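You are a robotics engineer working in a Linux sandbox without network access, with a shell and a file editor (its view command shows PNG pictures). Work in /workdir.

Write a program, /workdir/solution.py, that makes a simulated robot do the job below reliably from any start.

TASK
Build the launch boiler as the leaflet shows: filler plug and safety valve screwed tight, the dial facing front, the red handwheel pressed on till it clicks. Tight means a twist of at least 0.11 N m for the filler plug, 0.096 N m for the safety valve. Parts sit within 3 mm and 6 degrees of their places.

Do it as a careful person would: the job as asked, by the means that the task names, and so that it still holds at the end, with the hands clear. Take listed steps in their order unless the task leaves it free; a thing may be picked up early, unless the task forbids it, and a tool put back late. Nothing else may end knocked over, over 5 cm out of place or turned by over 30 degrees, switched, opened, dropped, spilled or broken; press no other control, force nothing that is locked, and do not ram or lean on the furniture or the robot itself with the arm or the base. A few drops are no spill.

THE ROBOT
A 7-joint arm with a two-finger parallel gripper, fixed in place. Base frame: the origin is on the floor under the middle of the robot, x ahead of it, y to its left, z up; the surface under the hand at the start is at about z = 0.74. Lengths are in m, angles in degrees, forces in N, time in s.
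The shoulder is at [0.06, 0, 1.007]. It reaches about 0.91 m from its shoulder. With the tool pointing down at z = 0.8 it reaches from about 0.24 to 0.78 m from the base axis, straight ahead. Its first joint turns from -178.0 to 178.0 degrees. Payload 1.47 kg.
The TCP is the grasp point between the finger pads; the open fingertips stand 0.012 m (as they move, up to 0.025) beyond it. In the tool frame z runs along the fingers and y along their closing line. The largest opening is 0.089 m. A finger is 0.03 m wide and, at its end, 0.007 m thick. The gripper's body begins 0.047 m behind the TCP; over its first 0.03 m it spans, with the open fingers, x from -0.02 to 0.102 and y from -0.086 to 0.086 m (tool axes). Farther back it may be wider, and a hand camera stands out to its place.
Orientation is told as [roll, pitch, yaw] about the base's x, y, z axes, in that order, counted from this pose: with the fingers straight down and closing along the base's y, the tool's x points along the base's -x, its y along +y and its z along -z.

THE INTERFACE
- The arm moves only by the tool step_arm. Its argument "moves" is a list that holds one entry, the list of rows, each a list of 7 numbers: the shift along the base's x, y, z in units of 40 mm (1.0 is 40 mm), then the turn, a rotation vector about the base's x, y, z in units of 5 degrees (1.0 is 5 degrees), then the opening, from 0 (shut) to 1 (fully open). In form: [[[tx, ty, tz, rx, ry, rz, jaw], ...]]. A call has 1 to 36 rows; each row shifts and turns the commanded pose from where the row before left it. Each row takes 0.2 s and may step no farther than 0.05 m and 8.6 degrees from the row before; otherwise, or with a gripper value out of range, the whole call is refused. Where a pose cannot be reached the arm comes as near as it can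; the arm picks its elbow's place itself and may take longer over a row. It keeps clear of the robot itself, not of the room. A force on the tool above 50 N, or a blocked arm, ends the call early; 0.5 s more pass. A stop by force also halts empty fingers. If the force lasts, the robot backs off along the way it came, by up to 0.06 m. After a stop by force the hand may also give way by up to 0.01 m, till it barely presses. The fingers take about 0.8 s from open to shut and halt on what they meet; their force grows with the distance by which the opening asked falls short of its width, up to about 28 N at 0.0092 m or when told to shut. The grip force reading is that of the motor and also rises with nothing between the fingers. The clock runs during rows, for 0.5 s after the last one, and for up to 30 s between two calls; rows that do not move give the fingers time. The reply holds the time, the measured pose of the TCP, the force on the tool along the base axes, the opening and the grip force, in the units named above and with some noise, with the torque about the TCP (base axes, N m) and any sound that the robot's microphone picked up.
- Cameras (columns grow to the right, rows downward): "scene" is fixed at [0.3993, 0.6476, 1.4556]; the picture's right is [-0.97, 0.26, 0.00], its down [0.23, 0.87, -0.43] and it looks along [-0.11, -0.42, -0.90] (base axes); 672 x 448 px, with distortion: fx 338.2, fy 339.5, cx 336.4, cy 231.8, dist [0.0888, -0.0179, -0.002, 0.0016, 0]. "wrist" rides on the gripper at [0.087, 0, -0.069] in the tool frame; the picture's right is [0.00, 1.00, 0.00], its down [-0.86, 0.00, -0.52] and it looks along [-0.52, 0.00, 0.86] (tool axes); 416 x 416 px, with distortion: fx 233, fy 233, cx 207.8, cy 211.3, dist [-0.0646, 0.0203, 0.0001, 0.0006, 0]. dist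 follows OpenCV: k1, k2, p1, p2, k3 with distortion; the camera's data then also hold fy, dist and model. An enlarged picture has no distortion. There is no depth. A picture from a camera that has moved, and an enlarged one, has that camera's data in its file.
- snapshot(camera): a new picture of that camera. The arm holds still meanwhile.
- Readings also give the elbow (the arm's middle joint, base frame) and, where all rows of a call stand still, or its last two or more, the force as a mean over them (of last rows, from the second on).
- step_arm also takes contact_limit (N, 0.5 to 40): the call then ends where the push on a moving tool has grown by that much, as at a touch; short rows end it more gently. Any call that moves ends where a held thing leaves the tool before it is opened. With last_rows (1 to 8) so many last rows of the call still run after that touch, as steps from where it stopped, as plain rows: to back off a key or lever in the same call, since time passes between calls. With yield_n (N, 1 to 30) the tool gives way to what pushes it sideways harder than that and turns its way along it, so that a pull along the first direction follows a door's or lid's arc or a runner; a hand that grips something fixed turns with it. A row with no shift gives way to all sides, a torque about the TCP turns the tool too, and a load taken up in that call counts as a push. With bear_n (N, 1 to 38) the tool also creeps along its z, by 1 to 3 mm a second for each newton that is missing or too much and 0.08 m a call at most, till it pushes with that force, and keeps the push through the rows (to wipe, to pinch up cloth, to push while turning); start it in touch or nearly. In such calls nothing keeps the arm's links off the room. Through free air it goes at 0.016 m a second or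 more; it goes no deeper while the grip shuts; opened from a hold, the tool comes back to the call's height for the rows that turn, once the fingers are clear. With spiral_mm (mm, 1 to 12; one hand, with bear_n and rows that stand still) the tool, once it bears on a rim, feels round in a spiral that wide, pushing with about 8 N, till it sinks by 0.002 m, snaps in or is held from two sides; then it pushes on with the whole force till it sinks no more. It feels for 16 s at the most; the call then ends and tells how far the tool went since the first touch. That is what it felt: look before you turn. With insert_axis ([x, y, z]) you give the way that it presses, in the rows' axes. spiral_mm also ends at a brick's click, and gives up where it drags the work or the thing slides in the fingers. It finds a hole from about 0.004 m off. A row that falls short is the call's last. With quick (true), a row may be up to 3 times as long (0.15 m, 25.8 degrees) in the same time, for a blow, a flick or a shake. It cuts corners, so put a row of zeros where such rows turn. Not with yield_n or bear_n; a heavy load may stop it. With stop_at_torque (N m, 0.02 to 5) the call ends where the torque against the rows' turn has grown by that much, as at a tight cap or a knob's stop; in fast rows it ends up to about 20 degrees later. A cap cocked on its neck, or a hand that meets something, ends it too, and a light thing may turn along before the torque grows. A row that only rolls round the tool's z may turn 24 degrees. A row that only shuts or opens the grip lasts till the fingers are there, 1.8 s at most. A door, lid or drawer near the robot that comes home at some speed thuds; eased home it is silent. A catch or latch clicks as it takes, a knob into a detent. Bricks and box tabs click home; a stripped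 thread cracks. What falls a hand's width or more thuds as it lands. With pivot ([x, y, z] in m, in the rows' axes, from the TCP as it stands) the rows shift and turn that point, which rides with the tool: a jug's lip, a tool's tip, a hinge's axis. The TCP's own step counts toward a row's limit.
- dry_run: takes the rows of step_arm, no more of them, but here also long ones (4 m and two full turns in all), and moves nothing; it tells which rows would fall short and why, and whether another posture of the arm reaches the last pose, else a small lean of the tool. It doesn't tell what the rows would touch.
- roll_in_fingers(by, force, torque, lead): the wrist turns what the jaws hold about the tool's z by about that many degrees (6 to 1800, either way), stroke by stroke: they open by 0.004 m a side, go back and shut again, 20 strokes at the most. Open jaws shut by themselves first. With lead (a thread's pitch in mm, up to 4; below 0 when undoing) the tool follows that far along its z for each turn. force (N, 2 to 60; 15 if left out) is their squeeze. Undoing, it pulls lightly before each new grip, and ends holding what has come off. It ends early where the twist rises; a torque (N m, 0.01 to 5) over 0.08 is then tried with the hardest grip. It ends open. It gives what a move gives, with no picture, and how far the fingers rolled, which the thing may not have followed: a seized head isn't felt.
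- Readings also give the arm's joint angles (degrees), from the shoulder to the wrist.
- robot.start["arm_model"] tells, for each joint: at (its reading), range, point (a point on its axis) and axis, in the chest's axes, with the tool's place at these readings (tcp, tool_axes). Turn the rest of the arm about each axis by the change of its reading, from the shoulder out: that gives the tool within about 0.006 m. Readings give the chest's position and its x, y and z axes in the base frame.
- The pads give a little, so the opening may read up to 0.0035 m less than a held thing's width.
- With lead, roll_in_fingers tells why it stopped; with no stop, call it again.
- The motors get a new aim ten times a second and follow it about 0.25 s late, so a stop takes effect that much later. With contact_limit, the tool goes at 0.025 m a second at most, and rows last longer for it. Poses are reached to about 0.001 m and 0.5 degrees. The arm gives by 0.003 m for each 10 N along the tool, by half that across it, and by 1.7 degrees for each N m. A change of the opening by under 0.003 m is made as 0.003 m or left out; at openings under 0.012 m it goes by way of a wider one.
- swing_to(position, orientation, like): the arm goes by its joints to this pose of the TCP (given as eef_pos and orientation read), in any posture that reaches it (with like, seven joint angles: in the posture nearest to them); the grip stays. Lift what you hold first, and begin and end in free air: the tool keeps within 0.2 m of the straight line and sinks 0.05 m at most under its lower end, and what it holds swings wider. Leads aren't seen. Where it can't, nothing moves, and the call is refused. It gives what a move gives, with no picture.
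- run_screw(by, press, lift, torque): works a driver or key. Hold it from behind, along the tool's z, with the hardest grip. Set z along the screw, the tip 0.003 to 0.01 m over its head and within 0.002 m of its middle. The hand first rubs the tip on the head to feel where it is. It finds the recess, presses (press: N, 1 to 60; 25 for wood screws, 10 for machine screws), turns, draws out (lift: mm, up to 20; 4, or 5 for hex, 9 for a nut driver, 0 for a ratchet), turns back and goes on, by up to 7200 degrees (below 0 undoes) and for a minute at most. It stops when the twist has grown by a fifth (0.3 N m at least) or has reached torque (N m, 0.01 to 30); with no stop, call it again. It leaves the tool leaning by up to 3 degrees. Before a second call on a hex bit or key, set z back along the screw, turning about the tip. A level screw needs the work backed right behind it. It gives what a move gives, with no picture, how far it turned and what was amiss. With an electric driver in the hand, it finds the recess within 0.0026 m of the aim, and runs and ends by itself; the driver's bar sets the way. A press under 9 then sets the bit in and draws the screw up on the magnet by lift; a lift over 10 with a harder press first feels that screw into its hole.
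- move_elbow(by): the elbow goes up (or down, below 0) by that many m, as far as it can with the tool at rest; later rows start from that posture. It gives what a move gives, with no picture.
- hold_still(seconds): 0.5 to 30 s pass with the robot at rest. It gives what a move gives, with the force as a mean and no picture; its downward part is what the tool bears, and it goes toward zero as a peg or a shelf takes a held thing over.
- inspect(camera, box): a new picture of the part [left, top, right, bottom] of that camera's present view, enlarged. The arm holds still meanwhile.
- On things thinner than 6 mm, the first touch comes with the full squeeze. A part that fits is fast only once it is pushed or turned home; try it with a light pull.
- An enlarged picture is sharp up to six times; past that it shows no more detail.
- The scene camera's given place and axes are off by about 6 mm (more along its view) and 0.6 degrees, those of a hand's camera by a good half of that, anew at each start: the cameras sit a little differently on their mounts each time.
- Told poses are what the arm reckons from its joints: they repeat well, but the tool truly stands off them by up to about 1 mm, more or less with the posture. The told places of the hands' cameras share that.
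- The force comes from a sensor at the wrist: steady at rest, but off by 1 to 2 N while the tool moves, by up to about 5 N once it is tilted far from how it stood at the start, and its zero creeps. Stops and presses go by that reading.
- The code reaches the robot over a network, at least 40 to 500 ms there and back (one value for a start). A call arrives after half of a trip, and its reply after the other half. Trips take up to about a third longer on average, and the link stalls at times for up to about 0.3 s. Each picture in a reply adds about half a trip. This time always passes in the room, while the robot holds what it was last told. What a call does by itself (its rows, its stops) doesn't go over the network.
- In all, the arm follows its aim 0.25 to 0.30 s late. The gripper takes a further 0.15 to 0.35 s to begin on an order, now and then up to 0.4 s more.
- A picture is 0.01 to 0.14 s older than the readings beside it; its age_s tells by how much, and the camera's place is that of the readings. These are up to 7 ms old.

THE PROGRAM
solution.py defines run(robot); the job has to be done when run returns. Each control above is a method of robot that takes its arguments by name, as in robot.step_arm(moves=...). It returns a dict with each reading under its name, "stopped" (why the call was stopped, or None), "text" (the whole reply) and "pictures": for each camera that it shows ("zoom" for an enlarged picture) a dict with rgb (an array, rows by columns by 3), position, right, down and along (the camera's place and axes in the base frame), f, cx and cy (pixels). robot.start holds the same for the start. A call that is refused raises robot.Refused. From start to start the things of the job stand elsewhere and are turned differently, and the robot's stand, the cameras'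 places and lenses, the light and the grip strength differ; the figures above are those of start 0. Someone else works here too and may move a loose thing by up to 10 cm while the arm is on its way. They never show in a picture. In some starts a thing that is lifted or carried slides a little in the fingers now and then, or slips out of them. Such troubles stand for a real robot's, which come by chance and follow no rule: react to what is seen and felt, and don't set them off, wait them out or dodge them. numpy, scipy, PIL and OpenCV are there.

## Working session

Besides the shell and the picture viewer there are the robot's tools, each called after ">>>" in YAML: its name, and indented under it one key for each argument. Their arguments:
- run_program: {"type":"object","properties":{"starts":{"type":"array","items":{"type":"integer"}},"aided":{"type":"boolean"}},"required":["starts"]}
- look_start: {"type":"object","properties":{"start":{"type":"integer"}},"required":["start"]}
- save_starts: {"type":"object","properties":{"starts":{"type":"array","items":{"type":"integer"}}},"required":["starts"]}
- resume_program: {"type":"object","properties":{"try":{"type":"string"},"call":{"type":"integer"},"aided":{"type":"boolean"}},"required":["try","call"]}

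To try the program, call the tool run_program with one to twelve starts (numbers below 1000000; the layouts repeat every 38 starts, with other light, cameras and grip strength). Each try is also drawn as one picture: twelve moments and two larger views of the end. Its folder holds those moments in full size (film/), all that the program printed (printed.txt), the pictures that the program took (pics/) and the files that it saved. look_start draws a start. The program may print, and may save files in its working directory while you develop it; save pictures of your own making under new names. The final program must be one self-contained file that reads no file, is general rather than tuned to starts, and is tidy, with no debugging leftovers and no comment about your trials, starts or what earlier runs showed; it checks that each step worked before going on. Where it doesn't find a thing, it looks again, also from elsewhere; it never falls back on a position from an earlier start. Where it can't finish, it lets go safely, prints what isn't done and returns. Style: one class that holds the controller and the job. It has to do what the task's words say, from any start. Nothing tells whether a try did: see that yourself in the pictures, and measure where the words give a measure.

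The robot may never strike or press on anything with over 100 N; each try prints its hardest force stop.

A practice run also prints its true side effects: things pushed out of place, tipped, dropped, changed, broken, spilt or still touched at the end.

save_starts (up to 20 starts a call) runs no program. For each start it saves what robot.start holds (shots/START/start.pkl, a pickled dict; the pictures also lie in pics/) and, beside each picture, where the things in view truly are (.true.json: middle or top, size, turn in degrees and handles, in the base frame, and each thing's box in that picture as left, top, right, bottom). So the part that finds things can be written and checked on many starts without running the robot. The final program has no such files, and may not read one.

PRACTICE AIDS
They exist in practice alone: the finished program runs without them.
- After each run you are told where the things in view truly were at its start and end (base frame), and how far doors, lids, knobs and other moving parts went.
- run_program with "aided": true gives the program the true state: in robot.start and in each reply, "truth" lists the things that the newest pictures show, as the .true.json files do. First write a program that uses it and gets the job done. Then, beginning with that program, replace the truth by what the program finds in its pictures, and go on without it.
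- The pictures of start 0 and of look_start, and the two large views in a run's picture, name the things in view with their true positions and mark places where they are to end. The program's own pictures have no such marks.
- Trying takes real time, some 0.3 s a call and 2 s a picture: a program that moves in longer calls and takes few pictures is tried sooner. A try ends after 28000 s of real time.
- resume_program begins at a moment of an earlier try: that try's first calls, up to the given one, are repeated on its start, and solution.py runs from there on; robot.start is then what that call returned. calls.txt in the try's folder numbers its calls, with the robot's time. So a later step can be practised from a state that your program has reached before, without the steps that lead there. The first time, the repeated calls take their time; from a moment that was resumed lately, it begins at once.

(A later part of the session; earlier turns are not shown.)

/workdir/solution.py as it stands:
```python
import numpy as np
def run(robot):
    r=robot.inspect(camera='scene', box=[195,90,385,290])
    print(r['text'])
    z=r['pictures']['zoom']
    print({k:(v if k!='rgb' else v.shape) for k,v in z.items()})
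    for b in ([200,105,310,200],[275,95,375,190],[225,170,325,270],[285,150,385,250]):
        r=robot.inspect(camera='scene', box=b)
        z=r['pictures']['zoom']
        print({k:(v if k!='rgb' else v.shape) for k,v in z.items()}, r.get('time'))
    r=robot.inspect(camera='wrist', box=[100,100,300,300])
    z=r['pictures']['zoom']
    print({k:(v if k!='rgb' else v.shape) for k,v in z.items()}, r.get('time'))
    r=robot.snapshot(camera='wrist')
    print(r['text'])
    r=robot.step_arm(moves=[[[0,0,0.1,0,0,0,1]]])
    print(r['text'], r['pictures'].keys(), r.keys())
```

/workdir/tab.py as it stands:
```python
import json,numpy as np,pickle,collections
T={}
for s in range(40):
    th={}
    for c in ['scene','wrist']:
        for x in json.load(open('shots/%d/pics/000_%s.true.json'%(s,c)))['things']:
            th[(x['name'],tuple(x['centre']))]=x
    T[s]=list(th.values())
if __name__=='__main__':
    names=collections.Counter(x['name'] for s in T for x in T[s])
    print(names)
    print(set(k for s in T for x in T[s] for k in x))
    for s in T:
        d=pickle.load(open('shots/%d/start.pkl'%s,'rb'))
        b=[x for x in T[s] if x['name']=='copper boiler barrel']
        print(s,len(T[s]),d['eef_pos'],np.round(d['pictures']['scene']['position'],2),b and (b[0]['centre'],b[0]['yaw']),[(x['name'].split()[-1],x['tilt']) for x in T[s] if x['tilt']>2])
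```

```bash
cd /workdir; ls runs/004_start4 runs/004_start4/*/; cat runs/004_start4/calls.txt; python3 -c "
import cv2,numpy as np,glob
f=sorted(glob.glob('runs/004_start4/pics/*zoom*.png'));print(f)
ims=[cv2.imread(x) for x in f[1:5]]
cv2.imwrite('v/a.png',np.vstack([np.hstack(ims[0:2]),np.hstack(ims[2:4])]))
"
```

```text
runs/004_start4:
calls.txt
film
film.png
pics
printed.txt
solution.py

runs/004_start4/film/:
00_0s.png
01_0s.png
02_0s.png
03_0s.png
04_0s.png
05_0s.png
06_2s.png
07_2s.png
08_2s.png
09_2s.png
10_2s.png
11_2s.png

runs/004_start4/pics/:
000_scene.json
000_scene.png
000_wrist.json
000_wrist.png
001_zoom.json
001_zoom.png
002_zoom.json
002_zoom.png
003_zoom.json
003_zoom.png
004_zoom.json
004_zoom.png
005_zoom.json
005_zoom.png
006_zoom.json
006_zoom.png
007_wrist.json
007_wrist.png
1 0.1 s inspect
2 0.2 s inspect
3 0.3 s inspect
4 0.4 s inspect
5 0.5 s inspect
6 0.6 s inspect
7 0.7 s snapshot
8 1.5 s step_arm
['runs/004_start4/pics/001_zoom.png', 'runs/004_start4/pics/002_zoom.png', 'runs/004_start4/pics/003_zoom.png', 'runs/004_start4/pics/004_zoom.png', 'runs/004_start4/pics/005_zoom.png', 'runs/004_start4/pics/006_zoom.png']
```

View /workdir/v/a.png

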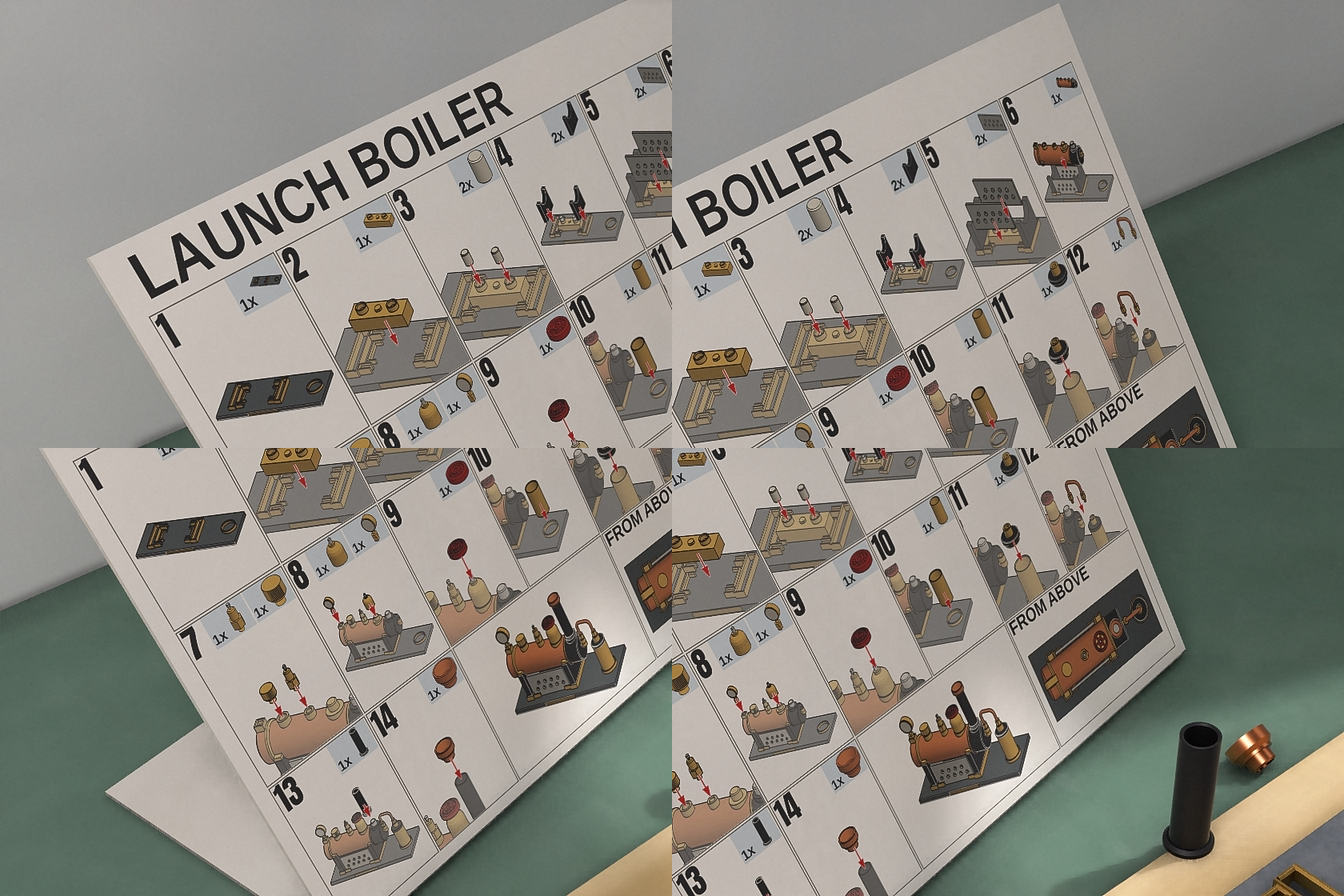

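```bash
cd /workdir; cat > tab2.py <<'E'
from tab import T
import numpy as np,collections,cv2
D=collections.defaultdict(list)
for s in range(38):
    b=[x for x in T[s] if x['name']=='copper boiler barrel'][0]
    a=np.radians(b['yaw']);R=np.array([[np.cos(a),np.sin(a)],[-np.sin(a),np.cos(a)]])
    for x in T[s]:
        p=R@(np.array(x['centre'][:2])-b['centre'][:2])
        D[x['name']].append((s,int(round(p[0]*1e3)),int(round(p[1]*1e3)),int(round(x['centre'][2]*1e3)),int((x['yaw']-b['yaw']+180)%360-180),x['tilt'],round(np.hypot(*x['centre'][:2]),2)))
for n,v in D.items():
    c=collections.Counter(t[1:6] for t in v)
    sz=[x['size'] for x in T[0] if x['name']==n][0]
    print(n,sz,'x',min(t[1] for t in v),max(t[1] for t in v),'y',min(t[2] for t in v),max(t[2] for t in v),'r',min(t[6] for t in v),max(t[6] for t in v))
    if len(c)<25: print('   ',c.most_common(14))
    else: print('   ',[t for t in v if t[5]>2])
E
python3 tab2.py
```

```text
spirit burner [0.084, 0.03, 0.025] x -398 -173 y -76 242 r 0.33 0.77
    [(2, -231, -73, 760, -165, 19, np.float64(0.49)), (3, -288, -61, 764, -90, 17, np.float64(0.5)), (5, -389, 4, 760, -69, 16, np.float64(0.65)), (10, -330, -66, 762, 146, 17, np.float64(0.39)), (15, -251, -76, 758, -5, 29, np.float64(0.46)), (17, -398, 47, 755, -92, 90, np.float64(0.56)), (18, -224, -74, 759, 166, 19, np.float64(0.48)), (21, -395, 35, 757, -97, 26, np.float64(0.6)), (22, -387, -4, 761, -17, 12, np.float64(0.57)), (24, -385, -8, 762, -176, 13, np.float64(0.55)), (30, -386, -52, 758, -90, 33, np.float64(0.56)), (36, -215, -76, 757, -177, 26, np.float64(0.33))]
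ceramic wick [0.012, 0.012, 0.016] x -388 -92 y -88 265 r 0.33 0.84
    [(1, -266, -71, 746, -179, 90, np.float64(0.37)), (6, -225, -71, 746, 3, 90, np.float64(0.36)), (27, -192, -88, 748, 125, 180, np.float64(0.46)), (32, -386, 137, 746, -90, 90, np.float64(0.71)), (35, -388, 12, 746, 92, 90, np.float64(0.53))]
black boiler saddle [0.012, 0.072, 0.058] x -261 -202 y 185 187 r 0.55 0.76
    [((-261, 186, 781, 0, 0), 16), ((-202, 187, 781, 0, 0), 13), ((-203, 186, 781, 0, 0), 11), ((-202, 186, 781, 0, 0), 10), ((-260, 186, 781, 0, 0), 10), ((-260, 187, 781, 0, 0), 8), ((-202, 185, 781, 0, 0), 4), ((-260, 185, 781, 0, 0), 4)]
pierced side shield [0.1, 0.004, 0.05] x -288 -286 y 42 95 r 0.44 0.67
    [((-287, 95, 777, 0, 0), 26), ((-288, 43, 777, 0, 0), 18), ((-288, 95, 777, 0, 0), 11), ((-287, 44, 777, 0, 0), 6), ((-287, 42, 777, 0, 0), 6), ((-287, 43, 777, 0, 0), 5), ((-286, 43, 777, 0, 0), 3), ((-288, 94, 777, 0, 0), 1)]
copper boiler barrel [0.219, 0.07, 0.074] x 0 0 y 0 0 r 0.35 0.56
    [((0, 0, 793, 0, 0), 38)]
brass steam dome [0.03, 0.03, 0.042] x 266 420 y -54 301 r 0.46 0.88
    [(2, 343, 301, 754, 165, 97, np.float64(0.86)), (3, 416, 18, 755, 90, 90, np.float64(0.61)), (4, 405, 173, 754, 87, 97, np.float64(0.86)), (6, 414, 43, 755, -85, 90, np.float64(0.66)), (13, 418, 115, 755, -78, 90, np.float64(0.68)), (16, 303, 291, 755, 174, 91, np.float64(0.79)), (20, 390, 295, 754, 175, 98, np.float64(0.88)), (26, 419, 33, 754, 130, 98, np.float64(0.73)), (28, 372, 301, 754, 6, 97, np.float64(0.83)), (31, 315, 299, 754, 7, 97, np.float64(0.78)), (34, 420, 167, 754, -100, 97, np.float64(0.77)), (37, 410, 10, 754, -142, 97, np.float64(0.53))]
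pressure dial [0.03, 0.012, 0.052] x 236 256 y 106 129 r 0.52 0.77
    [((256, 123, 778, 0, 0), 24), ((255, 124, 778, 0, 0), 6), ((255, 123, 778, 0, 0), 4), ((255, 122, 778, 0, 0), 2), ((239, 106, 778, -125, 0), 1), ((236, 129, 778, 96, 0), 1)]
black funnel [0.03, 0.03, 0.08] x -89 262 y -13 312 r 0.45 0.82
    [(0, 262, 306, 753, 172, 93, np.float64(0.78)), (8, 129, 296, 753, -168, 93, np.float64(0.76)), (9, -89, 293, 759, 6, 85, np.float64(0.79)), (11, 195, 307, 753, 0, 93, np.float64(0.79)), (12, 47, 312, 753, -162, 93, np.float64(0.76)), (21, -21, 302, 753, 3, 93, np.float64(0.7)), (31, 256, 305, 753, 174, 93, np.float64(0.77)), (35, 195, 308, 753, 177, 93, np.float64(0.82))]
copper funnel top [0.03, 0.03, 0.021] x -54 262 y -73 303 r 0.37 0.83
    [(3, 240, 303, 750, -171, 180, np.float64(0.78)), (4, 103, 276, 752, 175, 64, np.float64(0.81)), (5, 235, 303, 750, 40, 180, np.float64(0.83)), (13, 246, -73, 752, 5, 64, np.float64(0.42)), (15, 162, -69, 753, -15, 70, np.float64(0.49))]
oil separator [0.036, 0.036, 0.062] x -440 -157 y -35 313 r 0.35 0.83
    [(0, -440, 86, 758, 87, 90, np.float64(0.74)), (7, -420, 213, 759, -106, 88, np.float64(0.71)), (14, -431, 92, 758, 86, 90, np.float64(0.64)), (22, -343, 313, 758, 178, 90, np.float64(0.82)), (27, -435, -1, 758, 93, 90, np.float64(0.67)), (28, -316, 312, 758, -179, 90, np.float64(0.83)), (29, -436, 13, 758, 92, 90, np.float64(0.54)), (31, -424, -35, 758, -90, 90, np.float64(0.65)), (35, -305, 313, 758, 178, 90, np.float64(0.78))]
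black separator top [0.038, 0.038, 0.026] x 31 260 y -74 266 r 0.35 0.86
    [(5, 89, 264, 759, -79, 48, np.float64(0.76)), (10, 193, -71, 759, 165, 32, np.float64(0.46)), (20, 239, 264, 759, 120, 40, np.float64(0.78)), (26, 149, -69, 759, -62, 42, np.float64(0.48)), (30, 143, 266, 759, 82, 34, np.float64(0.86)), (31, 154, -68, 759, -17, 43, np.float64(0.39)), (32, 249, -71, 759, 11, 32, np.float64(0.44)), (37, 255, -74, 758, 117, 26, np.float64(0.36))]
copper exhaust bend [0.052, 0.011, 0.05] x 252 253 y -21 -19 r 0.4 0.65
    [((253, -20, 777, 0, 0), 20), ((252, -21, 777, 0, 0), 7), ((252, -20, 777, 0, 0), 6), ((252, -19, 777, 0, 0), 5)]
filler plug [0.022, 0.022, 0.022] x 157 229 y 87 154 r 0.5 0.74
    [((192, 123, 765, 0, 0), 15), ((193, 122, 765, 0, 0), 5), ((193, 123, 765, 0, 0), 4), ((193, 124, 765, 0, 0), 4), ((194, 123, 765, 0, 0), 2), ((183, 87, 763, 165, 90), 1), ((170, 154, 763, 39, 90), 1), ((168, 152, 763, -138, 90), 1), ((157, 112, 763, 102, 90), 1), ((166, 151, 763, 42, 90), 1), ((229, 134, 763, 105, 90), 1), ((182, 88, 763, 165, 90), 1), ((170, 153, 763, 35, 90), 1)]
```

```bash
cd /workdir; mkdir -p dev; cat > dev/base.py <<'E'
import numpy as np, cv2, pickle, time
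from scipy.spatial.transform import Rotation as Rot
R0=np.diag([-1.,1,-1])
def rz(a): return Rot.from_euler('z',a,degrees=True).as_matrix()
def ry(a): return Rot.from_euler('y',a,degrees=True).as_matrix()
def rx(a): return Rot.from_euler('x',a,degrees=True).as_matrix()
def unit(v):
    v=np.asarray(v,float);return v/np.linalg.norm(v)
CAMP=np.array([0.087,0,-0.069]); CAMR=np.array([[0,1,0],[-0.8566,0,-0.516],[-0.516,0,0.8566]]).T
class A:
    def __init__(s,robot):
        s.r=robot; s.take(robot.start); s.jaw=1.; s.log=[]
    def take(s,r):
        s.last=r
        if 'eef_pos' in r:
            s.p=np.array(r['eef_pos']); s.R=Rot.from_euler('xyz',r['orientation'],degrees=True).as_matrix()@R0
            s.q=np.array(r['joint angles'])
        return r
    def rows(s,p,R,jaw=None,v=0.045,w=8.,turn=0):
        if jaw is not None: s.jaw=jaw
        d=np.asarray(p)-s.p
        rv=Rot.from_matrix(R@s.R.T).as_rotvec(degrees=True)
        n=int(max(1,np.ceil(np.linalg.norm(d)/v),np.ceil(np.linalg.norm(rv)/w)))
        return [list(map(float,np.r_[d/n/0.04,rv/n/5,s.jaw])) for i in range(n)]
    def go(s,p,R=None,jaw=None,v=0.045,w=8.,**k):
        R=s.R if R is None else R
        rows=s.rows(p,R,jaw,v,w)
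        while rows:
            r=s.take(s.r.step_arm(moves=[rows[:36]],**k)); rows=rows[36:]
            if r['stopped']: print('stopped',r['stopped']);break
        return r
    def swing(s,p,R,like=None):
        o=Rot.from_matrix(R@R0).as_euler('xyz',degrees=True)
        k={} if like is None else dict(like=list(map(float,like)))
        return s.take(s.r.swing_to(position=list(map(float,p)),orientation=list(map(float,o)),**k))
    def campose(s,P,az,el,dist,up=0):
        "tool pose whose camera looks at P, travelling along azimuth az, el degrees below level"
        R=rz(az)@ry(el-59+up)@R0
        al=rz(az)@np.array([np.cos(np.radians(el)),0,-np.sin(np.radians(el))])
        return np.asarray(P)-al*dist-R@CAMP,R
    def zoom(s,P,size,cam='wrist'):
        c=s.p+s.R@CAMP; M=s.R@CAMR
        x=M.T@(np.asarray(P)-c); w=s.r.start['pictures']['wrist']
        u=x[:2]/x[2]*w['f']+[w['cx'],w['cy']]; h=max(size/x[2]*w['f']/2,35)
        b=np.clip([u[0]-h,u[1]-h,u[0]+h,u[1]+h],0,415)
        return s.r.inspect(camera='wrist',box=[int(t) for t in b])['pictures']['zoom']
E
cat > dev/e1.py <<'E'
def run(robot):
    a=A(robot)
    T=robot.start['truth']
    b=[x for x in T if x['name']=='copper boiler barrel'][0]
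    B=rz(b['yaw']); O=np.array([b['centre'][0],b['centre'][1],0.752])
    W=lambda x,y,z=0: O+B@np.array([x,y,z])/1e3
    Y=b['yaw']
    def view(P,az,el,dist,targets):
        p,R=a.campose(P,Y+az,el,dist)
        try:
            a.go(np.r_[a.p[:2],max(a.p[2],1.0)])
            a.swing(np.r_[p[:2],max(p[2],1.0)],R)
        except robot.Refused as e:
            print('refused',e); return
        r=a.go(p,R); print(np.round(p,4),r['eef_pos'],r['orientation'],r['joint angles'])
        for t,sz in targets: a.zoom(t,sz)
    view(W(0,400,130),90,30,0.36,[(W(0,400,130),0.5)]+[(W(x,400+z*0.3,130+z),0.15) for z in (50,-50) for x in (-120,0,120)])
    view(W(0,160,0),90,90,0.25,[(W(0,160,0),0.3),(W(-60,160,0),0.1),(W(20,160,0),0.1),(W(100,160,0),0.1)])
    view(W(0,160,0),90,45,0.25,[(W(0,160,0),0.3),(W(-60,160,0),0.1),(W(20,160,0),0.1),(W(100,160,0),0.1)])
    view(W(0,0,50),90,90,0.25,[(W(0,0,50),0.26),(W(-70,0,60),0.1),(W(0,0,60),0.1),(W(70,0,60),0.1)])
    view(W(0,0,50),-90,40,0.25,[(W(0,0,50),0.26),(W(-70,0,50),0.1),(W(0,0,50),0.1),(W(70,0,50),0.1)])
E
cat dev/base.py dev/e1.py > solution.py
cat > mont.py <<'E'
import sys,glob,cv2,numpy as np
def mont(files,out,cols=3,scale=1):
    ims=[cv2.imread(f) if isinstance(f,str) else f for f in files]
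    h=max(i.shape[0] for i in ims);w=max(i.shape[1] for i in ims)
    M=np.zeros((h*((len(ims)+cols-1)//cols),w*cols,3),np.uint8)
    for k,i in enumerate(ims):
        i=i.copy()
        if isinstance(files[k],str): cv2.putText(i,files[k].split('/')[-1][:3],(2,14),0,0.5,(255,0,255),1)
        M[k//cols*h:k//cols*h+i.shape[0],k%cols*w:k%cols*w+i.shape[1]]=i
    if scale!=1: M=cv2.resize(M,None,fx=scale,fy=scale,interpolation=cv2.INTER_AREA if scale<1 else cv2.INTER_CUBIC)
    cv2.imwrite(out,M)
if __name__=='__main__':
    d=glob.glob('runs/%s*'%sys.argv[1])[0]
    ids=[]
    for t in sys.argv[2].split(','):
        ids+=list(range(int(t.split('-')[0]),int(t.split('-')[-1])+1))
    f=[x for i in ids for x in sorted(glob.glob('%s/pics/%03d_*.png'%(d,i)))]
    mont(f,'v/a.png',int(sys.argv[3]) if len(sys.argv)>3 else 3,float(sys.argv[4]) if len(sys.argv)>4 else 1)
E
```

```text
(no output)
```

>>> run_program:
  starts: [19]
  aided: true

```text
start 19: the program ran to its end; ended at 29 s after 33 calls; force stops 0; side effects: none; picture: runs/005_start19/film.png
truly, at the start (base frame, m): spirit burner middle [0.217, 0.424, 0.764], turned -155.0 degrees; ceramic wick middle [0.245, 0.63, 0.76], turned 21.0 degrees; black boiler saddle middle [0.359, 0.607, 0.781], turned -45.0 degrees; pierced side shield middle [0.198, 0.566, 0.777], turned -45.0 degrees; ceramic wick middle [0.177, 0.645, 0.76], turned -155.0 degrees; black boiler saddle middle [0.318, 0.648, 0.781], turned -45.0 degrees; pierced side shield middle [0.235, 0.602, 0.777], turned -45.0 degrees; copper boiler barrel middle [0.371, 0.332, 0.793], turned -45.0 degrees; brass steam dome middle [0.587, 0.143, 0.773], turned 3.0 degrees; pressure dial middle [0.639, 0.238, 0.778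], turned -45.0 degrees; black funnel middle [0.616, 0.425, 0.792], turned -104.0 degrees; copper funnel top middle [0.475, 0.225, 0.762], turned 121.0 degrees; oil separator middle [0.231, 0.699, 0.783], turned 98.0 degrees; black separator top middle [0.707, 0.33, 0.765], turned -58.0 degrees; copper exhaust bend middle [0.535, 0.139, 0.777], turned -45.0 degrees; filler plug middle [0.594, 0.283, 0.765], turned -45.0 degrees
truly, at the end (base frame, m): spirit burner middle [0.217, 0.424, 0.764], turned -155.0 degrees; ceramic wick middle [0.245, 0.63, 0.76], turned 21.0 degrees; black boiler saddle middle [0.359, 0.607, 0.781], turned -45.0 degrees; pierced side shield middle [0.198, 0.566, 0.777], turned -45.0 degrees; ceramic wick middle [0.177, 0.645, 0.76], turned -155.0 degrees; black boiler saddle middle [0.318, 0.648, 0.781], turned -45.0 degrees; pierced side shield middle [0.235, 0.602, 0.777], turned -45.0 degrees; copper boiler barrel middle [0.371, 0.332, 0.793], turned -45.0 degrees; brass steam dome middle [0.587, 0.143, 0.773], turned 3.0 degrees; black funnel middle [0.616, 0.425, 0.792], turned -104.0 degrees; copper funnel top middle [0.475, 0.225, 0.762], turned 121.0 degrees; oil separator middle [0.231, 0.699, 0.783], turned 98.0 degrees; copper exhaust bend middle [0.535, 0.139, 0.777], turned -45.0 degrees; safety valve middle [0.535, 0.215, 0.761], turned 69.0 degrees; grey boiler bedplate middle [0.472, 0.437, 0.763], turned -45.0 degrees; launch boiler board middle [0.438, 0.403, 0.76], turned -45.0 degrees
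[0.5108 0.4718 1.0438] [0.5107, 0.4716, 1.0428] [-0.1, -28.8, 45.1] [-7.4, 27.1, 65.2, 96.4, -37.6, 46.2, -155.8]
refused it found no way there; nothing moved
[0.4306 0.3916 0.8829] [0.4301, 0.3927, 0.8825] [-0.1, -13.9, 45.1] [-23.4, 82.1, 101.0, 116.5, -88.5, 87.1, -130.9]
[0.3986 0.3596 0.948 ] [0.399, 0.3598, 0.9474] [-0.2, 31.4, 44.6] [5.3, 67.3, 88.7, 68.0, -50.4, 123.8, -143.7]
[0.4324 0.3934 0.9258] [0.4321, 0.393, 0.9249] [0.2, -19.4, -135.0] [20.3, 38.2, 38.5, 76.3, -19.2, 92.3, 13.9]
```

```bash
cd /workdir; ls runs/005_start19/pics | grep png | tr '\n' ' '; python3 mont.py 005 2-7
```

```text
000_scene.png 000_wrist.png 004_zoom.png 005_zoom.png 007_zoom.png 008_zoom.png 009_zoom.png 010_zoom.png 011_zoom.png 018_zoom.png 019_zoom.png 020_zoom.png 021_zoom.png 026_zoom.png 027_zoom.png 028_zoom.png 029_zoom.png 034_zoom.png 035_zoom.png 036_zoom.png 037_zoom.png 
```

View /workdir/v/a.png

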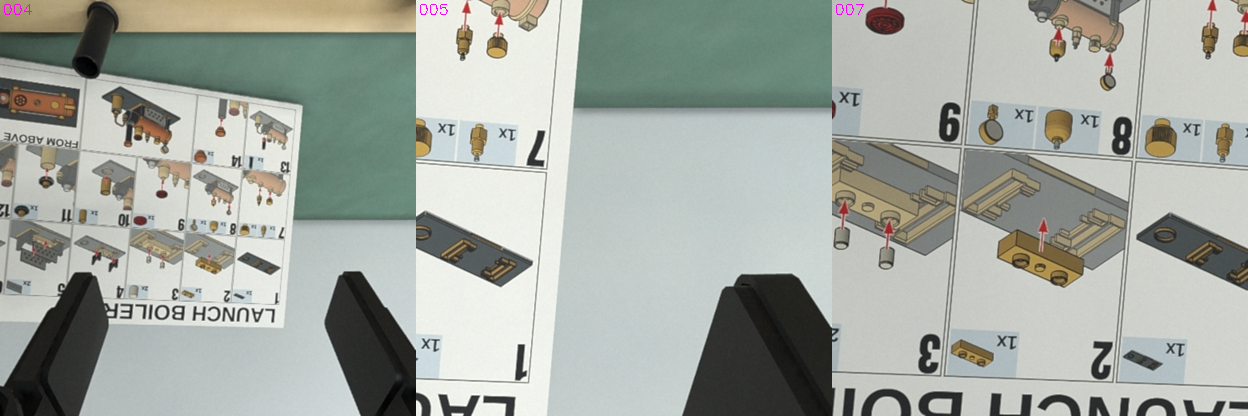

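```bash
cd /workdir; python3 -c "
from mont import *
d='runs/005_start19/pics/%03d_zoom.png'
mont([cv2.imread(d%i)[::-1,::-1] for i in (7,8,10,11)],'v/a.png',2,1.5)
mont([d%i for i in (18,19,20,21,26,27,28,29,34,35,36,37)],'v/b.png',4)
"
```

```text
(no output)
```

View /workdir/v/a.png

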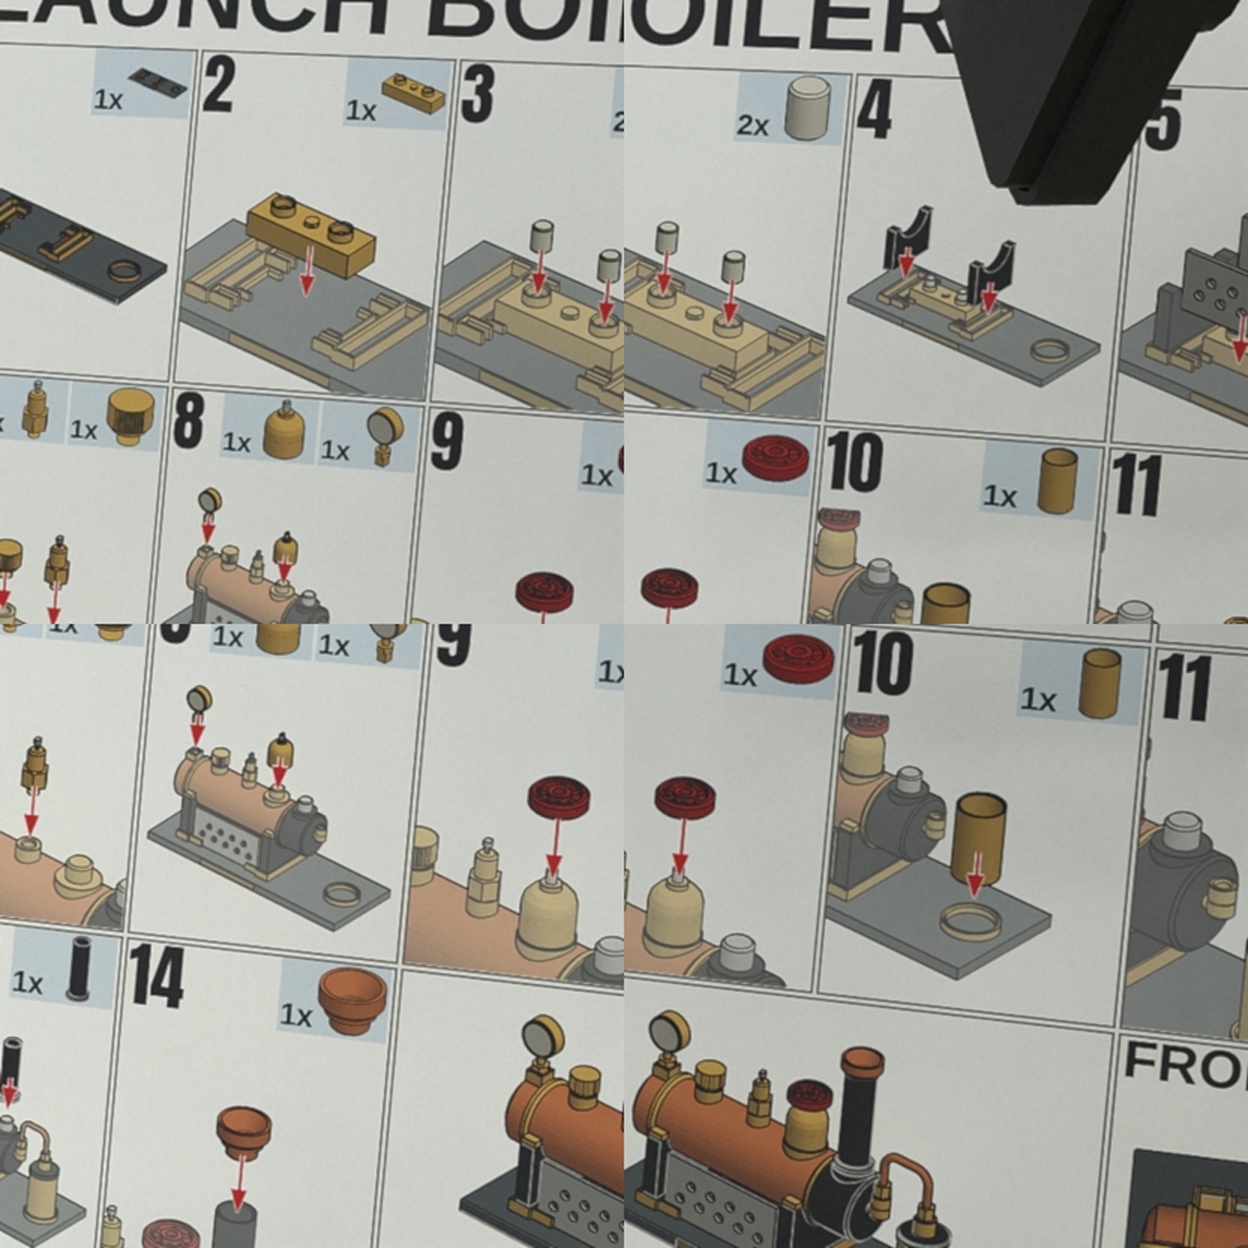

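View /workdir/v/b.png

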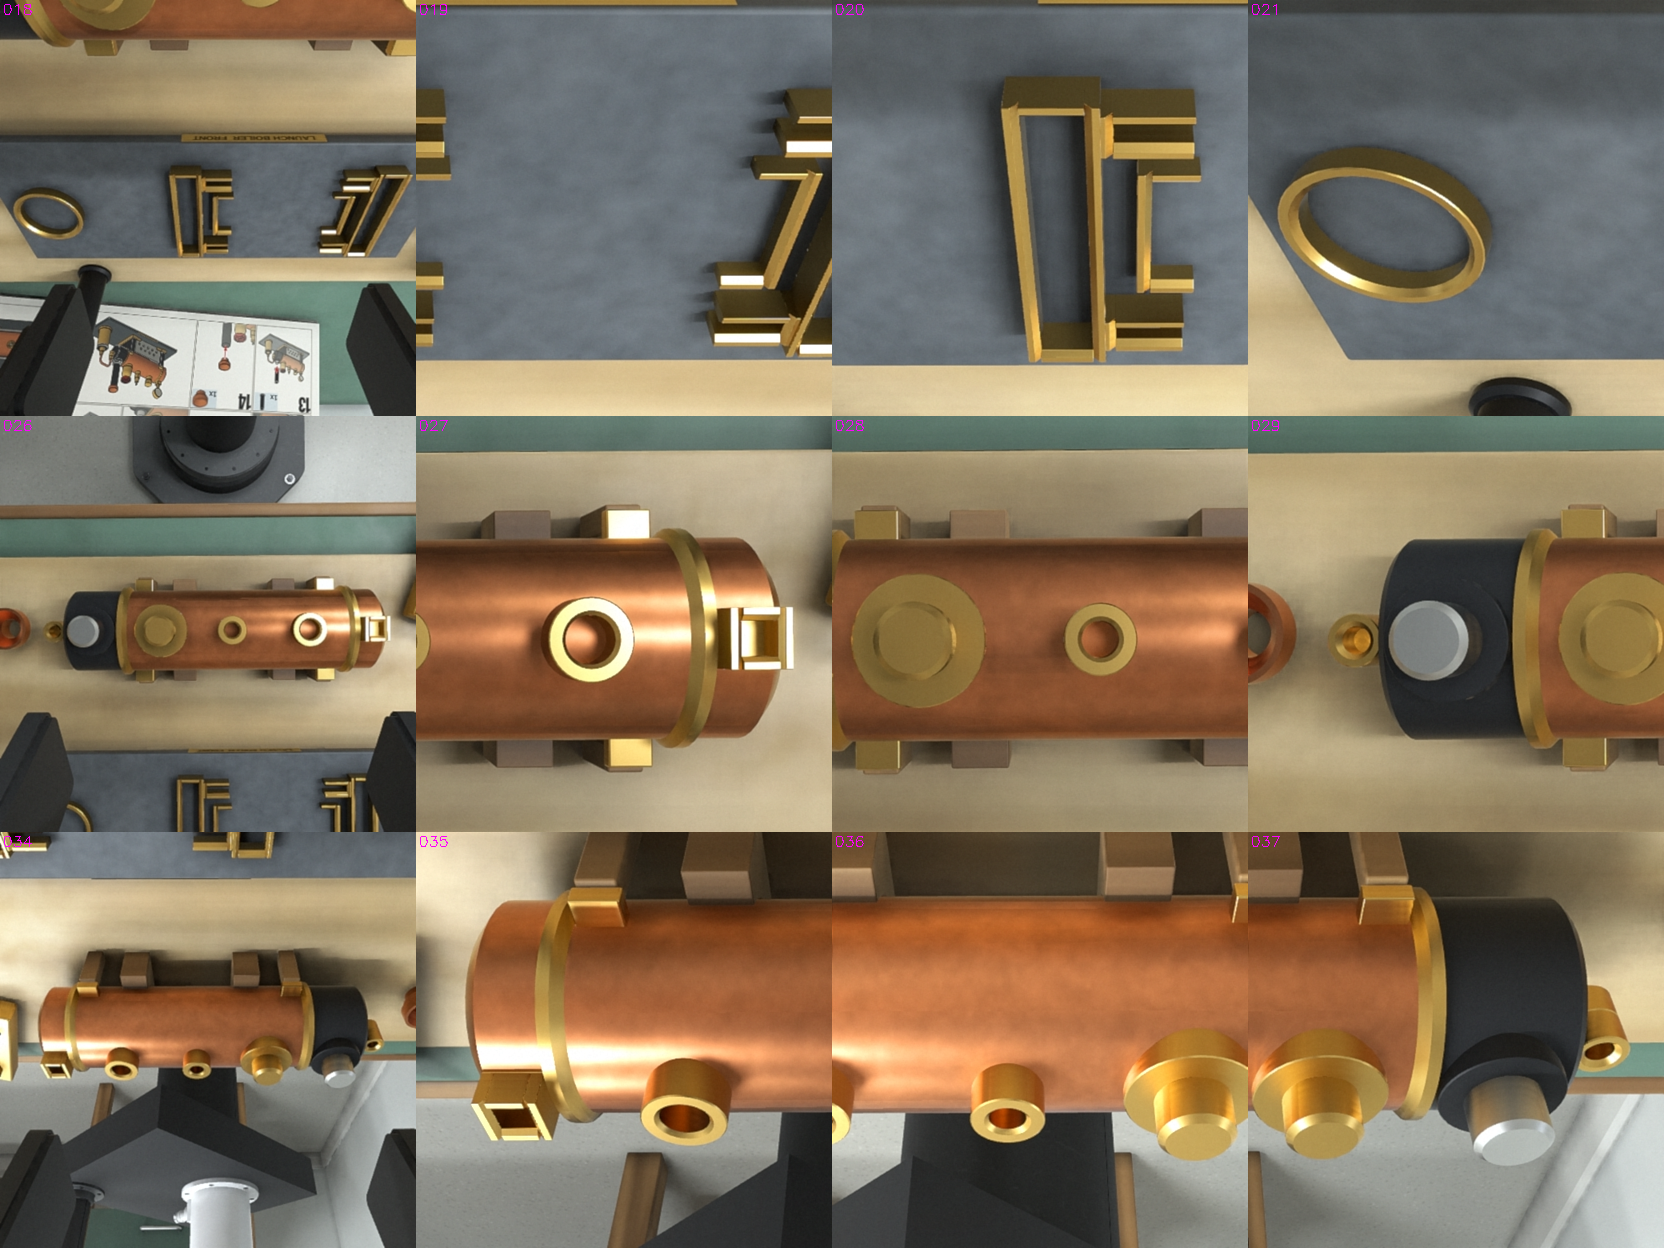

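```bash
cd /workdir; python3 -c "
import pickle,numpy as np
for s in range(0,40,3):
    d=pickle.load(open('shots/%d/start.pkl'%s,'rb'));m=d['arm_model'];w=d['pictures']['wrist'];c=d['pictures']['scene']
    print(s,d['chest position'],m['point'][0],m['at'],w['f'],w['cx'],w['cy'],w['dist'][:2],c['f'],w['rgb'].shape,d['width'])
"
cat >> dev/base.py <<'E'

class Kin:
    def __init__(s,start):
        m=start['arm_model']; o=np.array(start['chest position']); C=np.array(start['chest axes']).T
        s.at=np.array(m['at']); s.lim=np.array(m['range'])
        s.pt=np.array(m['point'])@C.T+o; s.ax=np.array(m['axis'])@C.T; s.ax/=np.linalg.norm(s.ax,axis=1)[:,None]
        s.tcp=C@m['tcp']+o; s.Rt=Rot.from_matrix(C@np.array(m['tool_axes']).T).as_matrix()
    def fk(s,q):
        Rs=Rot.from_rotvec(s.ax*np.radians(q-s.at)[:,None]).as_matrix()
        R=np.eye(3);t=np.zeros(3);P=[];X=[]
        for i in range(7):
            P.append(R@s.pt[i]+t);X.append(R@s.ax[i])
            t=t+R@(s.pt[i]-Rs[i]@s.pt[i]);R=R@Rs[i]
        return R@s.tcp+t,R@s.Rt,np.array(P),np.array(X)
    def ik(s,p,R,q=None):
        if q is None:
            az=np.degrees(np.arctan2(p[1],p[0]-0.06)); q=np.array([az,0,0,90,0,90,0.])
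            _,Rq,_,_=s.fk(q); M=Rq.T@R; q[6]=np.degrees(np.arctan2(M[1,0]-M[0,1],M[0,0]+M[1,1]))
        q=q.astype(float).copy()
        for it in range(60):
            pq,Rq,P,X=s.fk(q)
            e=np.r_[p-pq,0.3*Rot.from_matrix(R@Rq.T).as_rotvec()]
            J=np.vstack([np.cross(X,pq-P).T,0.3*X.T]); J[:,2]*=0.3
            d=J.T@np.linalg.solve(J@J.T+1e-5*np.eye(6),e); d[2]*=0.3
            d*=min(1,0.3/max(abs(d).max(),1e-9)); q+=np.degrees(d)
            q[:6]=np.clip(q[:6],s.lim[:6,0],s.lim[:6,1])
            if np.linalg.norm(e)<1e-4: break
        q[6]=(q[6]+180)%360-180
        return q,np.linalg.norm(e)
def travel(s,p,R,zs=1.0):
    "up, across by the joints' way, and down"
    K=Kin(s.r.start); q1,e=K.ik(np.array(p),R)
    if e>2e-3 or abs(q1[6])>174: print('hard',np.round(q1),e)
    zs=max(zs,p[2]); pts=[(np.r_[s.p[:2],max(zs,s.p[2])],s.R)]
    for t in np.linspace(0,1,13)[1:]:
        pts.append((pts[0][0]*(1-t)+t*np.r_[p[:2],zs],K.fk(s.q*(1-t)+t*q1)[1] if t<1 else R))
    pts.append((np.array(p),R)); rows=[]; p0,R0_=s.p,s.R
    for pp,RR in pts:
        rows+=s.rows(pp,RR); s.p,s.R=pp,RR
    while rows:
        r=s.take(s.r.step_arm(moves=[rows[:36]])); rows=rows[36:]
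        if r['stopped']: print('stopped',r['stopped']);break
    if np.linalg.norm(s.p-p)>0.002: print('off',np.round(s.p-p,4),s.q,np.round(q1)); r=s.go(p,R)
    return r
A.travel=travel
E
cat > dev/e2.py <<'E'
def run(robot):
    a=A(robot)
    T=robot.start['truth']
    b=[x for x in T if x['name']=='copper boiler barrel'][0]
    B=rz(b['yaw']); O=np.array([b['centre'][0],b['centre'][1],0.752])
    W=lambda x,y,z=0: O+B@np.array([x,y,z])/1e3
    Y=b['yaw']; seen={}; log=[]
    def note(r):
        for x in r.get('truth',[]): seen[x['name'],tuple(x['centre'])]=x
    note(robot.start)
    def C(n,k=0): return np.array([x for (m,_),x in seen.items() if m==n][k]['centre'])
    def view(P,az,el,dist,targets):
        p,R=a.campose(P,Y+az,el,dist)
        r=a.travel(p,R,0.95); r=a.go(p,R)
        print(np.round(p,4),r['eef_pos'],r['orientation'],r['joint angles'])
        r=robot.inspect(camera='wrist',box=[0,0,416,416]); note(r); log.append(('full',a.last,r['pictures']['zoom']))
        for t,sz in targets:
            log.append((t if isinstance(t,str) else 'pt',a.last,a.zoom(C(t) if isinstance(t,str) else t,sz)))
    R_=['brass steam dome','pressure dial','copper funnel top','black separator top','copper exhaust bend','filler plug','safety valve','red handwheel']
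    view(W(240,80,0),-90,80,0.26,[])
    print(sorted(set(k[0] for k in seen)))
    R_=[n for n in R_ if any(k[0]==n for k in seen)]
    TG=[(n,0.065) for n in R_]+[('black funnel',0.1)]
    view(W(240,80,0),-90,85,0.26,TG)
    view(W(240,80,10),100,35,0.27,TG)
    view(W(240,80,10),0,35,0.27,TG)
    TL=[('spirit burner',0.1),('black boiler saddle',0.1),('pierced side shield',0.12),('ceramic wick',0.04),('oil separator',0.09)]
    view(W(-250,100,0),-90,85,0.28,TL)
    view(W(-250,100,10),100,40,0.3,TL)
    view(W(-250,100,10),180,35,0.3,TL)
    TB=[(W(0,143,15),0.3),(W(-70,143,15),0.11),(W(20,143,15),0.11),(W(100,143,15),0.1)]
    view(W(0,143,10),-90,85,0.25,TB)
    view(W(0,143,10),180,50,0.25,TB)
    view(W(0,143,10),0,50,0.25,TB)
    TB=[(W(0,0,45),0.26),(W(-70,0,45),0.11),(W(0,0,45),0.11),(W(70,0,45),0.11)]
    view(W(0,0,45),-90,85,0.25,TB)
    view(W(0,0,45),100,40,0.25,TB)
    view(W(0,0,45),180,45,0.27,TB)
    pickle.dump((log,list(seen.values())),open('log.pkl','wb'))
    for x in seen.values():
        if x['name'] not in [t['name'] for t in T]: print(x)
E
cat dev/base.py dev/e2.py > solution.py
```

```text
0 [0.0002, -0.0002, 1.0068] [0.06, 0.0, 0.0] [88.65, -11.99, 0.3, 111.27, 0.06, 80.83, -91.12] 233.0 207.8 211.3 [-0.0646  0.0203] 338.2 (416, 416, 3) 0.0888
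3 [0.0001, 0.0, 1.007] [0.06, 0.0, 0.0] [55.12, -18.31, 0.15, 123.14, 0.05, 75.1, -124.52] 233.0 207.8 211.3 [-0.0646  0.0203] 283.5 (416, 416, 3) 0.0889
6 [-0.0, 0.0001, 1.007] [0.06, 0.0, 0.0] [66.63, -36.26, -34.47, 122.66, -19.53, 88.57, -141.85] 233.0 207.8 211.3 [-0.0646  0.0203] 268.8 (416, 416, 3) 0.0888
9 [0.0001, 0.0001, 1.0071] [0.06, 0.0, 0.0] [24.45, 1.43, 9.34, 109.9, -0.31, 68.71, -146.13] 233.0 207.8 211.3 [-0.0646  0.0203] 228.3 (416, 416, 3) 0.0887
12 [-0.0001, 0.0001, 1.0071] [0.06, 0.0, 0.0] [63.69, -19.34, 0.68, 124.38, 0.25, 74.94, -115.73] 233.0 207.8 211.3 [-0.0646  0.0203] 249.7 (416, 416, 3) 0.0888
15 [0.0, -0.0, 1.007] [0.06, 0.0, 0.0] [92.34, -20.66, 1.53, 126.07, 0.63, 74.57, -86.36] 233.0 207.8 211.3 [-0.0646  0.0203] 295.2 (416, 416, 3) 0.0888
18 [0.0001, -0.0001, 1.0067] [0.06, 0.0, 0.0] [35.11, 1.21, 3.2, 104.02, -0.03, 74.72, -141.63] 233.0 207.8 211.3 [-0.0646  0.0203] 216.7 (416, 416, 3) 0.0888
21 [0.0, 0.0001, 1.0068] [0.06, 0.0, 0.0] [84.86, -10.38, 0.54, 106.51, 0.08, 83.89, -94.5] 233.0 207.8 211.3 [-0.0646  0.0203] 225.1 (416, 416, 3) 0.0887
24 [0.0002, 0.0001, 1.007] [0.06, 0.0, 0.0] [75.7, -51.53, -56.39, 123.95, -40.82, 90.62, -147.94] 233.0 207.8 211.3 [-0.0646  0.0203] 216.7 (416, 416, 3) 0.0889
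27 [0.0, -0.0001, 1.007] [0.06, 0.0, 0.0] [42.39, 1.96, 1.66, 99.69, 0.02, 78.4, -135.94] 233.0 207.8 211.3 [-0.0646  0.0203] 216.7 (416, 416, 3) 0.0888
30 [-0.0001, 0.0001, 1.0069] [0.06, 0.0, 0.0] [53.99, -15.24, -19.28, 115.71, -5.03, 78.76, -143.61] 233.0 207.8 211.3 [-0.0646  0.0203] 226.8 (416, 416, 3) 0.0887
33 [-0.0, 0.0001, 1.007] [0.06, 0.0, 0.0] [78.21, -47.49, -60.58, 122.71, -40.06, 86.43, -149.04] 233.0 207.8 211.3 [-0.0646  0.0203] 243.9 (416, 416, 3) 0.0889
36 [-0.0001, -0.0, 1.0071] [0.06, 0.0, 0.0] [62.24, -9.0, 1.46, 106.58, 0.17, 82.41, -116.45] 233.0 207.8 211.3 [-0.0646  0.0203] 245.4 (416, 416, 3) 0.0889
39 [-0.0001, 0.0, 1.007] [0.06, 0.0, 0.0] [-96.26, -47.31, 62.82, 120.35, 40.99, 87.08, 133.89] 233.0 207.8 211.3 [-0.0646  0.0203] 288.6 (416, 416, 3) 0.0888
```

>>> run_program:
  starts: [23]
  aided: true

```text
start 23: the program crashed; ended at 47 s after 34 calls; force stops 0; side effects: none; picture: runs/006_start23/film.png
truly, at the start (base frame, m): spirit burner middle [0.124, 0.389, 0.764], turned 127.0 degrees; ceramic wick middle [0.153, 0.607, 0.76], turned -15.0 degrees; black boiler saddle middle [0.289, 0.536, 0.781], turned -45.0 degrees; pierced side shield middle [0.127, 0.495, 0.777], turned -45.0 degrees; ceramic wick middle [0.264, 0.651, 0.76], turned -155.0 degrees; black boiler saddle middle [0.247, 0.577, 0.781], turned -45.0 degrees; pierced side shield middle [0.164, 0.532, 0.777], turned -45.0 degrees; copper boiler barrel middle [0.3, 0.261, 0.793], turned -45.0 degrees; brass steam dome middle [0.508, -0.023, 0.773], turned 156.0 degrees; pressure dial middle [0.568, 0.168, 0.778], turned -45.0 degrees; black funnel middle [0.503, 0.409, 0.792], turned -126.0 degrees; copper funnel top middle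 [0.443, 0.196, 0.762], turned -107.0 degrees; oil separator middle [0.203, 0.627, 0.783], turned -45.0 degrees; black separator top middle [0.607, 0.293, 0.765], turned 125.0 degrees; copper exhaust bend middle [0.465, 0.069, 0.777], turned -45.0 degrees; filler plug middle [0.523, 0.212, 0.765], turned -45.0 degrees
truly, at the end (base frame, m): spirit burner middle [0.124, 0.389, 0.764], turned 127.0 degrees; ceramic wick middle [0.153, 0.607, 0.76], turned -15.0 degrees; black boiler saddle middle [0.289, 0.536, 0.781], turned -45.0 degrees; pierced side shield middle [0.127, 0.495, 0.777], turned -45.0 degrees; ceramic wick middle [0.264, 0.651, 0.76], turned -155.0 degrees; black boiler saddle middle [0.247, 0.577, 0.781], turned -45.0 degrees; pierced side shield middle [0.164, 0.532, 0.777], turned -45.0 degrees; copper boiler barrel middle [0.3, 0.261, 0.793], turned -45.0 degrees; brass steam dome middle [0.508, -0.023, 0.773], turned 156.0 degrees; pressure dial middle [0.568, 0.168, 0.778], turned -45.0 degrees; black funnel middle [0.503, 0.409, 0.792], turned -126.0 degrees; copper funnel top middle [0.443, 0.196, 0.762], turned -107.0 degrees; oil separator middle [0.203, 0.627, 0.783], turned -45.0 degrees; black separator top middle [0.607, 0.293, 0.765], turned 125.0 degrees; copper exhaust bend middle [0.465, 0.069, 0.777], turned -45.0 degrees; filler plug middle [0.523, 0.212, 0.765], turned -45.0 degrees
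[0.5183 0.1398 0.9125] [0.5187, 0.1405, 0.9125] [0.1, 20.9, -134.9] [80.3, -10.6, -65.8, 138.2, 2.3, 28.2, -33.6]
['black boiler saddle', 'black funnel', 'black separator top', 'brass steam dome', 'ceramic wick', 'copper boiler barrel', 'copper exhaust bend', 'copper funnel top', 'filler plug', 'oil separator', 'pierced side shield', 'pressure dial', 'spirit burner']
[0.5084 0.13   0.9109] [0.5082, 0.1306, 0.9106] [0.3, 26.1, -134.8] [75.8, -17.1, -63.7, 144.6, -2.6, 21.1, -32.7]
[0.4611 0.0548 0.8892] [0.4608, 0.0548, 0.8897] [0.0, -24.1, 55.0] [30.7, -15.8, -29.4, 150.8, 23.2, 30.5, 107.5]
[0.4459 0.2282 0.8892] [0.4461, 0.2281, 0.8892] [0.1, -23.9, -44.9] [58.8, 1.2, -18.8, 131.7, -31.6, 49.4, -73.8]
Traceback (most recent call last):
  File "solution.py", line 117, in run
    view(W(240,80,10),0,35,0.27,TG)
    ~~~~^^^^^^^^^^^^^^^^^^^^^^^^^^^
  File "solution.py", line 109, in view
    log.append((t if isinstance(t,str) else 'pt',a.last,a.zoom(C(t) if isinstance(t,str) else t,sz)))
                                                        ~~~~~~^^^^^^^^^^^^^^^^^^^^^^^^^^^^^^^^^^^^^
  File "solution.py", line 46, in zoom
    return s.r.inspect(camera='wrist',box=[int(t) for t in b])['pictures']['zoom']
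           ~~~~~~~~~~~^^^^^^^^^^^^^^^^^^^^^^^^^^^^^^^^^^^^^^^^
Refused: the box must be [left, top, right, bottom]
```

```bash
cd /workdir; python3 - <<'E'
s=open('dev/base.py').read()
s=s.replace("""        return s.r.inspect(camera='wrist',box=[int(t) for t in b])['pictures']['zoom']""","""        if min(b[2]-b[0],b[3]-b[1])<20 or x[2]<0: return None
        s.zr=s.r.inspect(camera='wrist',box=[int(t) for t in b])
        return s.zr['pictures']['zoom']""")
open('dev/base.py','w').write(s)
s=open('dev/e2.py').read()
s=s.replace("view(W(240,80,0),-90,80,0.26,[])","view(W(240,80,0),-90,80,0.26,[(W(190,50),0.09),(W(320,120),0.1)])")
s=s.replace("else t,sz)))\n","else t,sz))); note(a.zr)\n")
open('dev/e2.py','w').write(s)
E
cat dev/base.py dev/e2.py > solution.py; python3 mont.py 006 0-60 6 0.6
```

```text
(no output)
```

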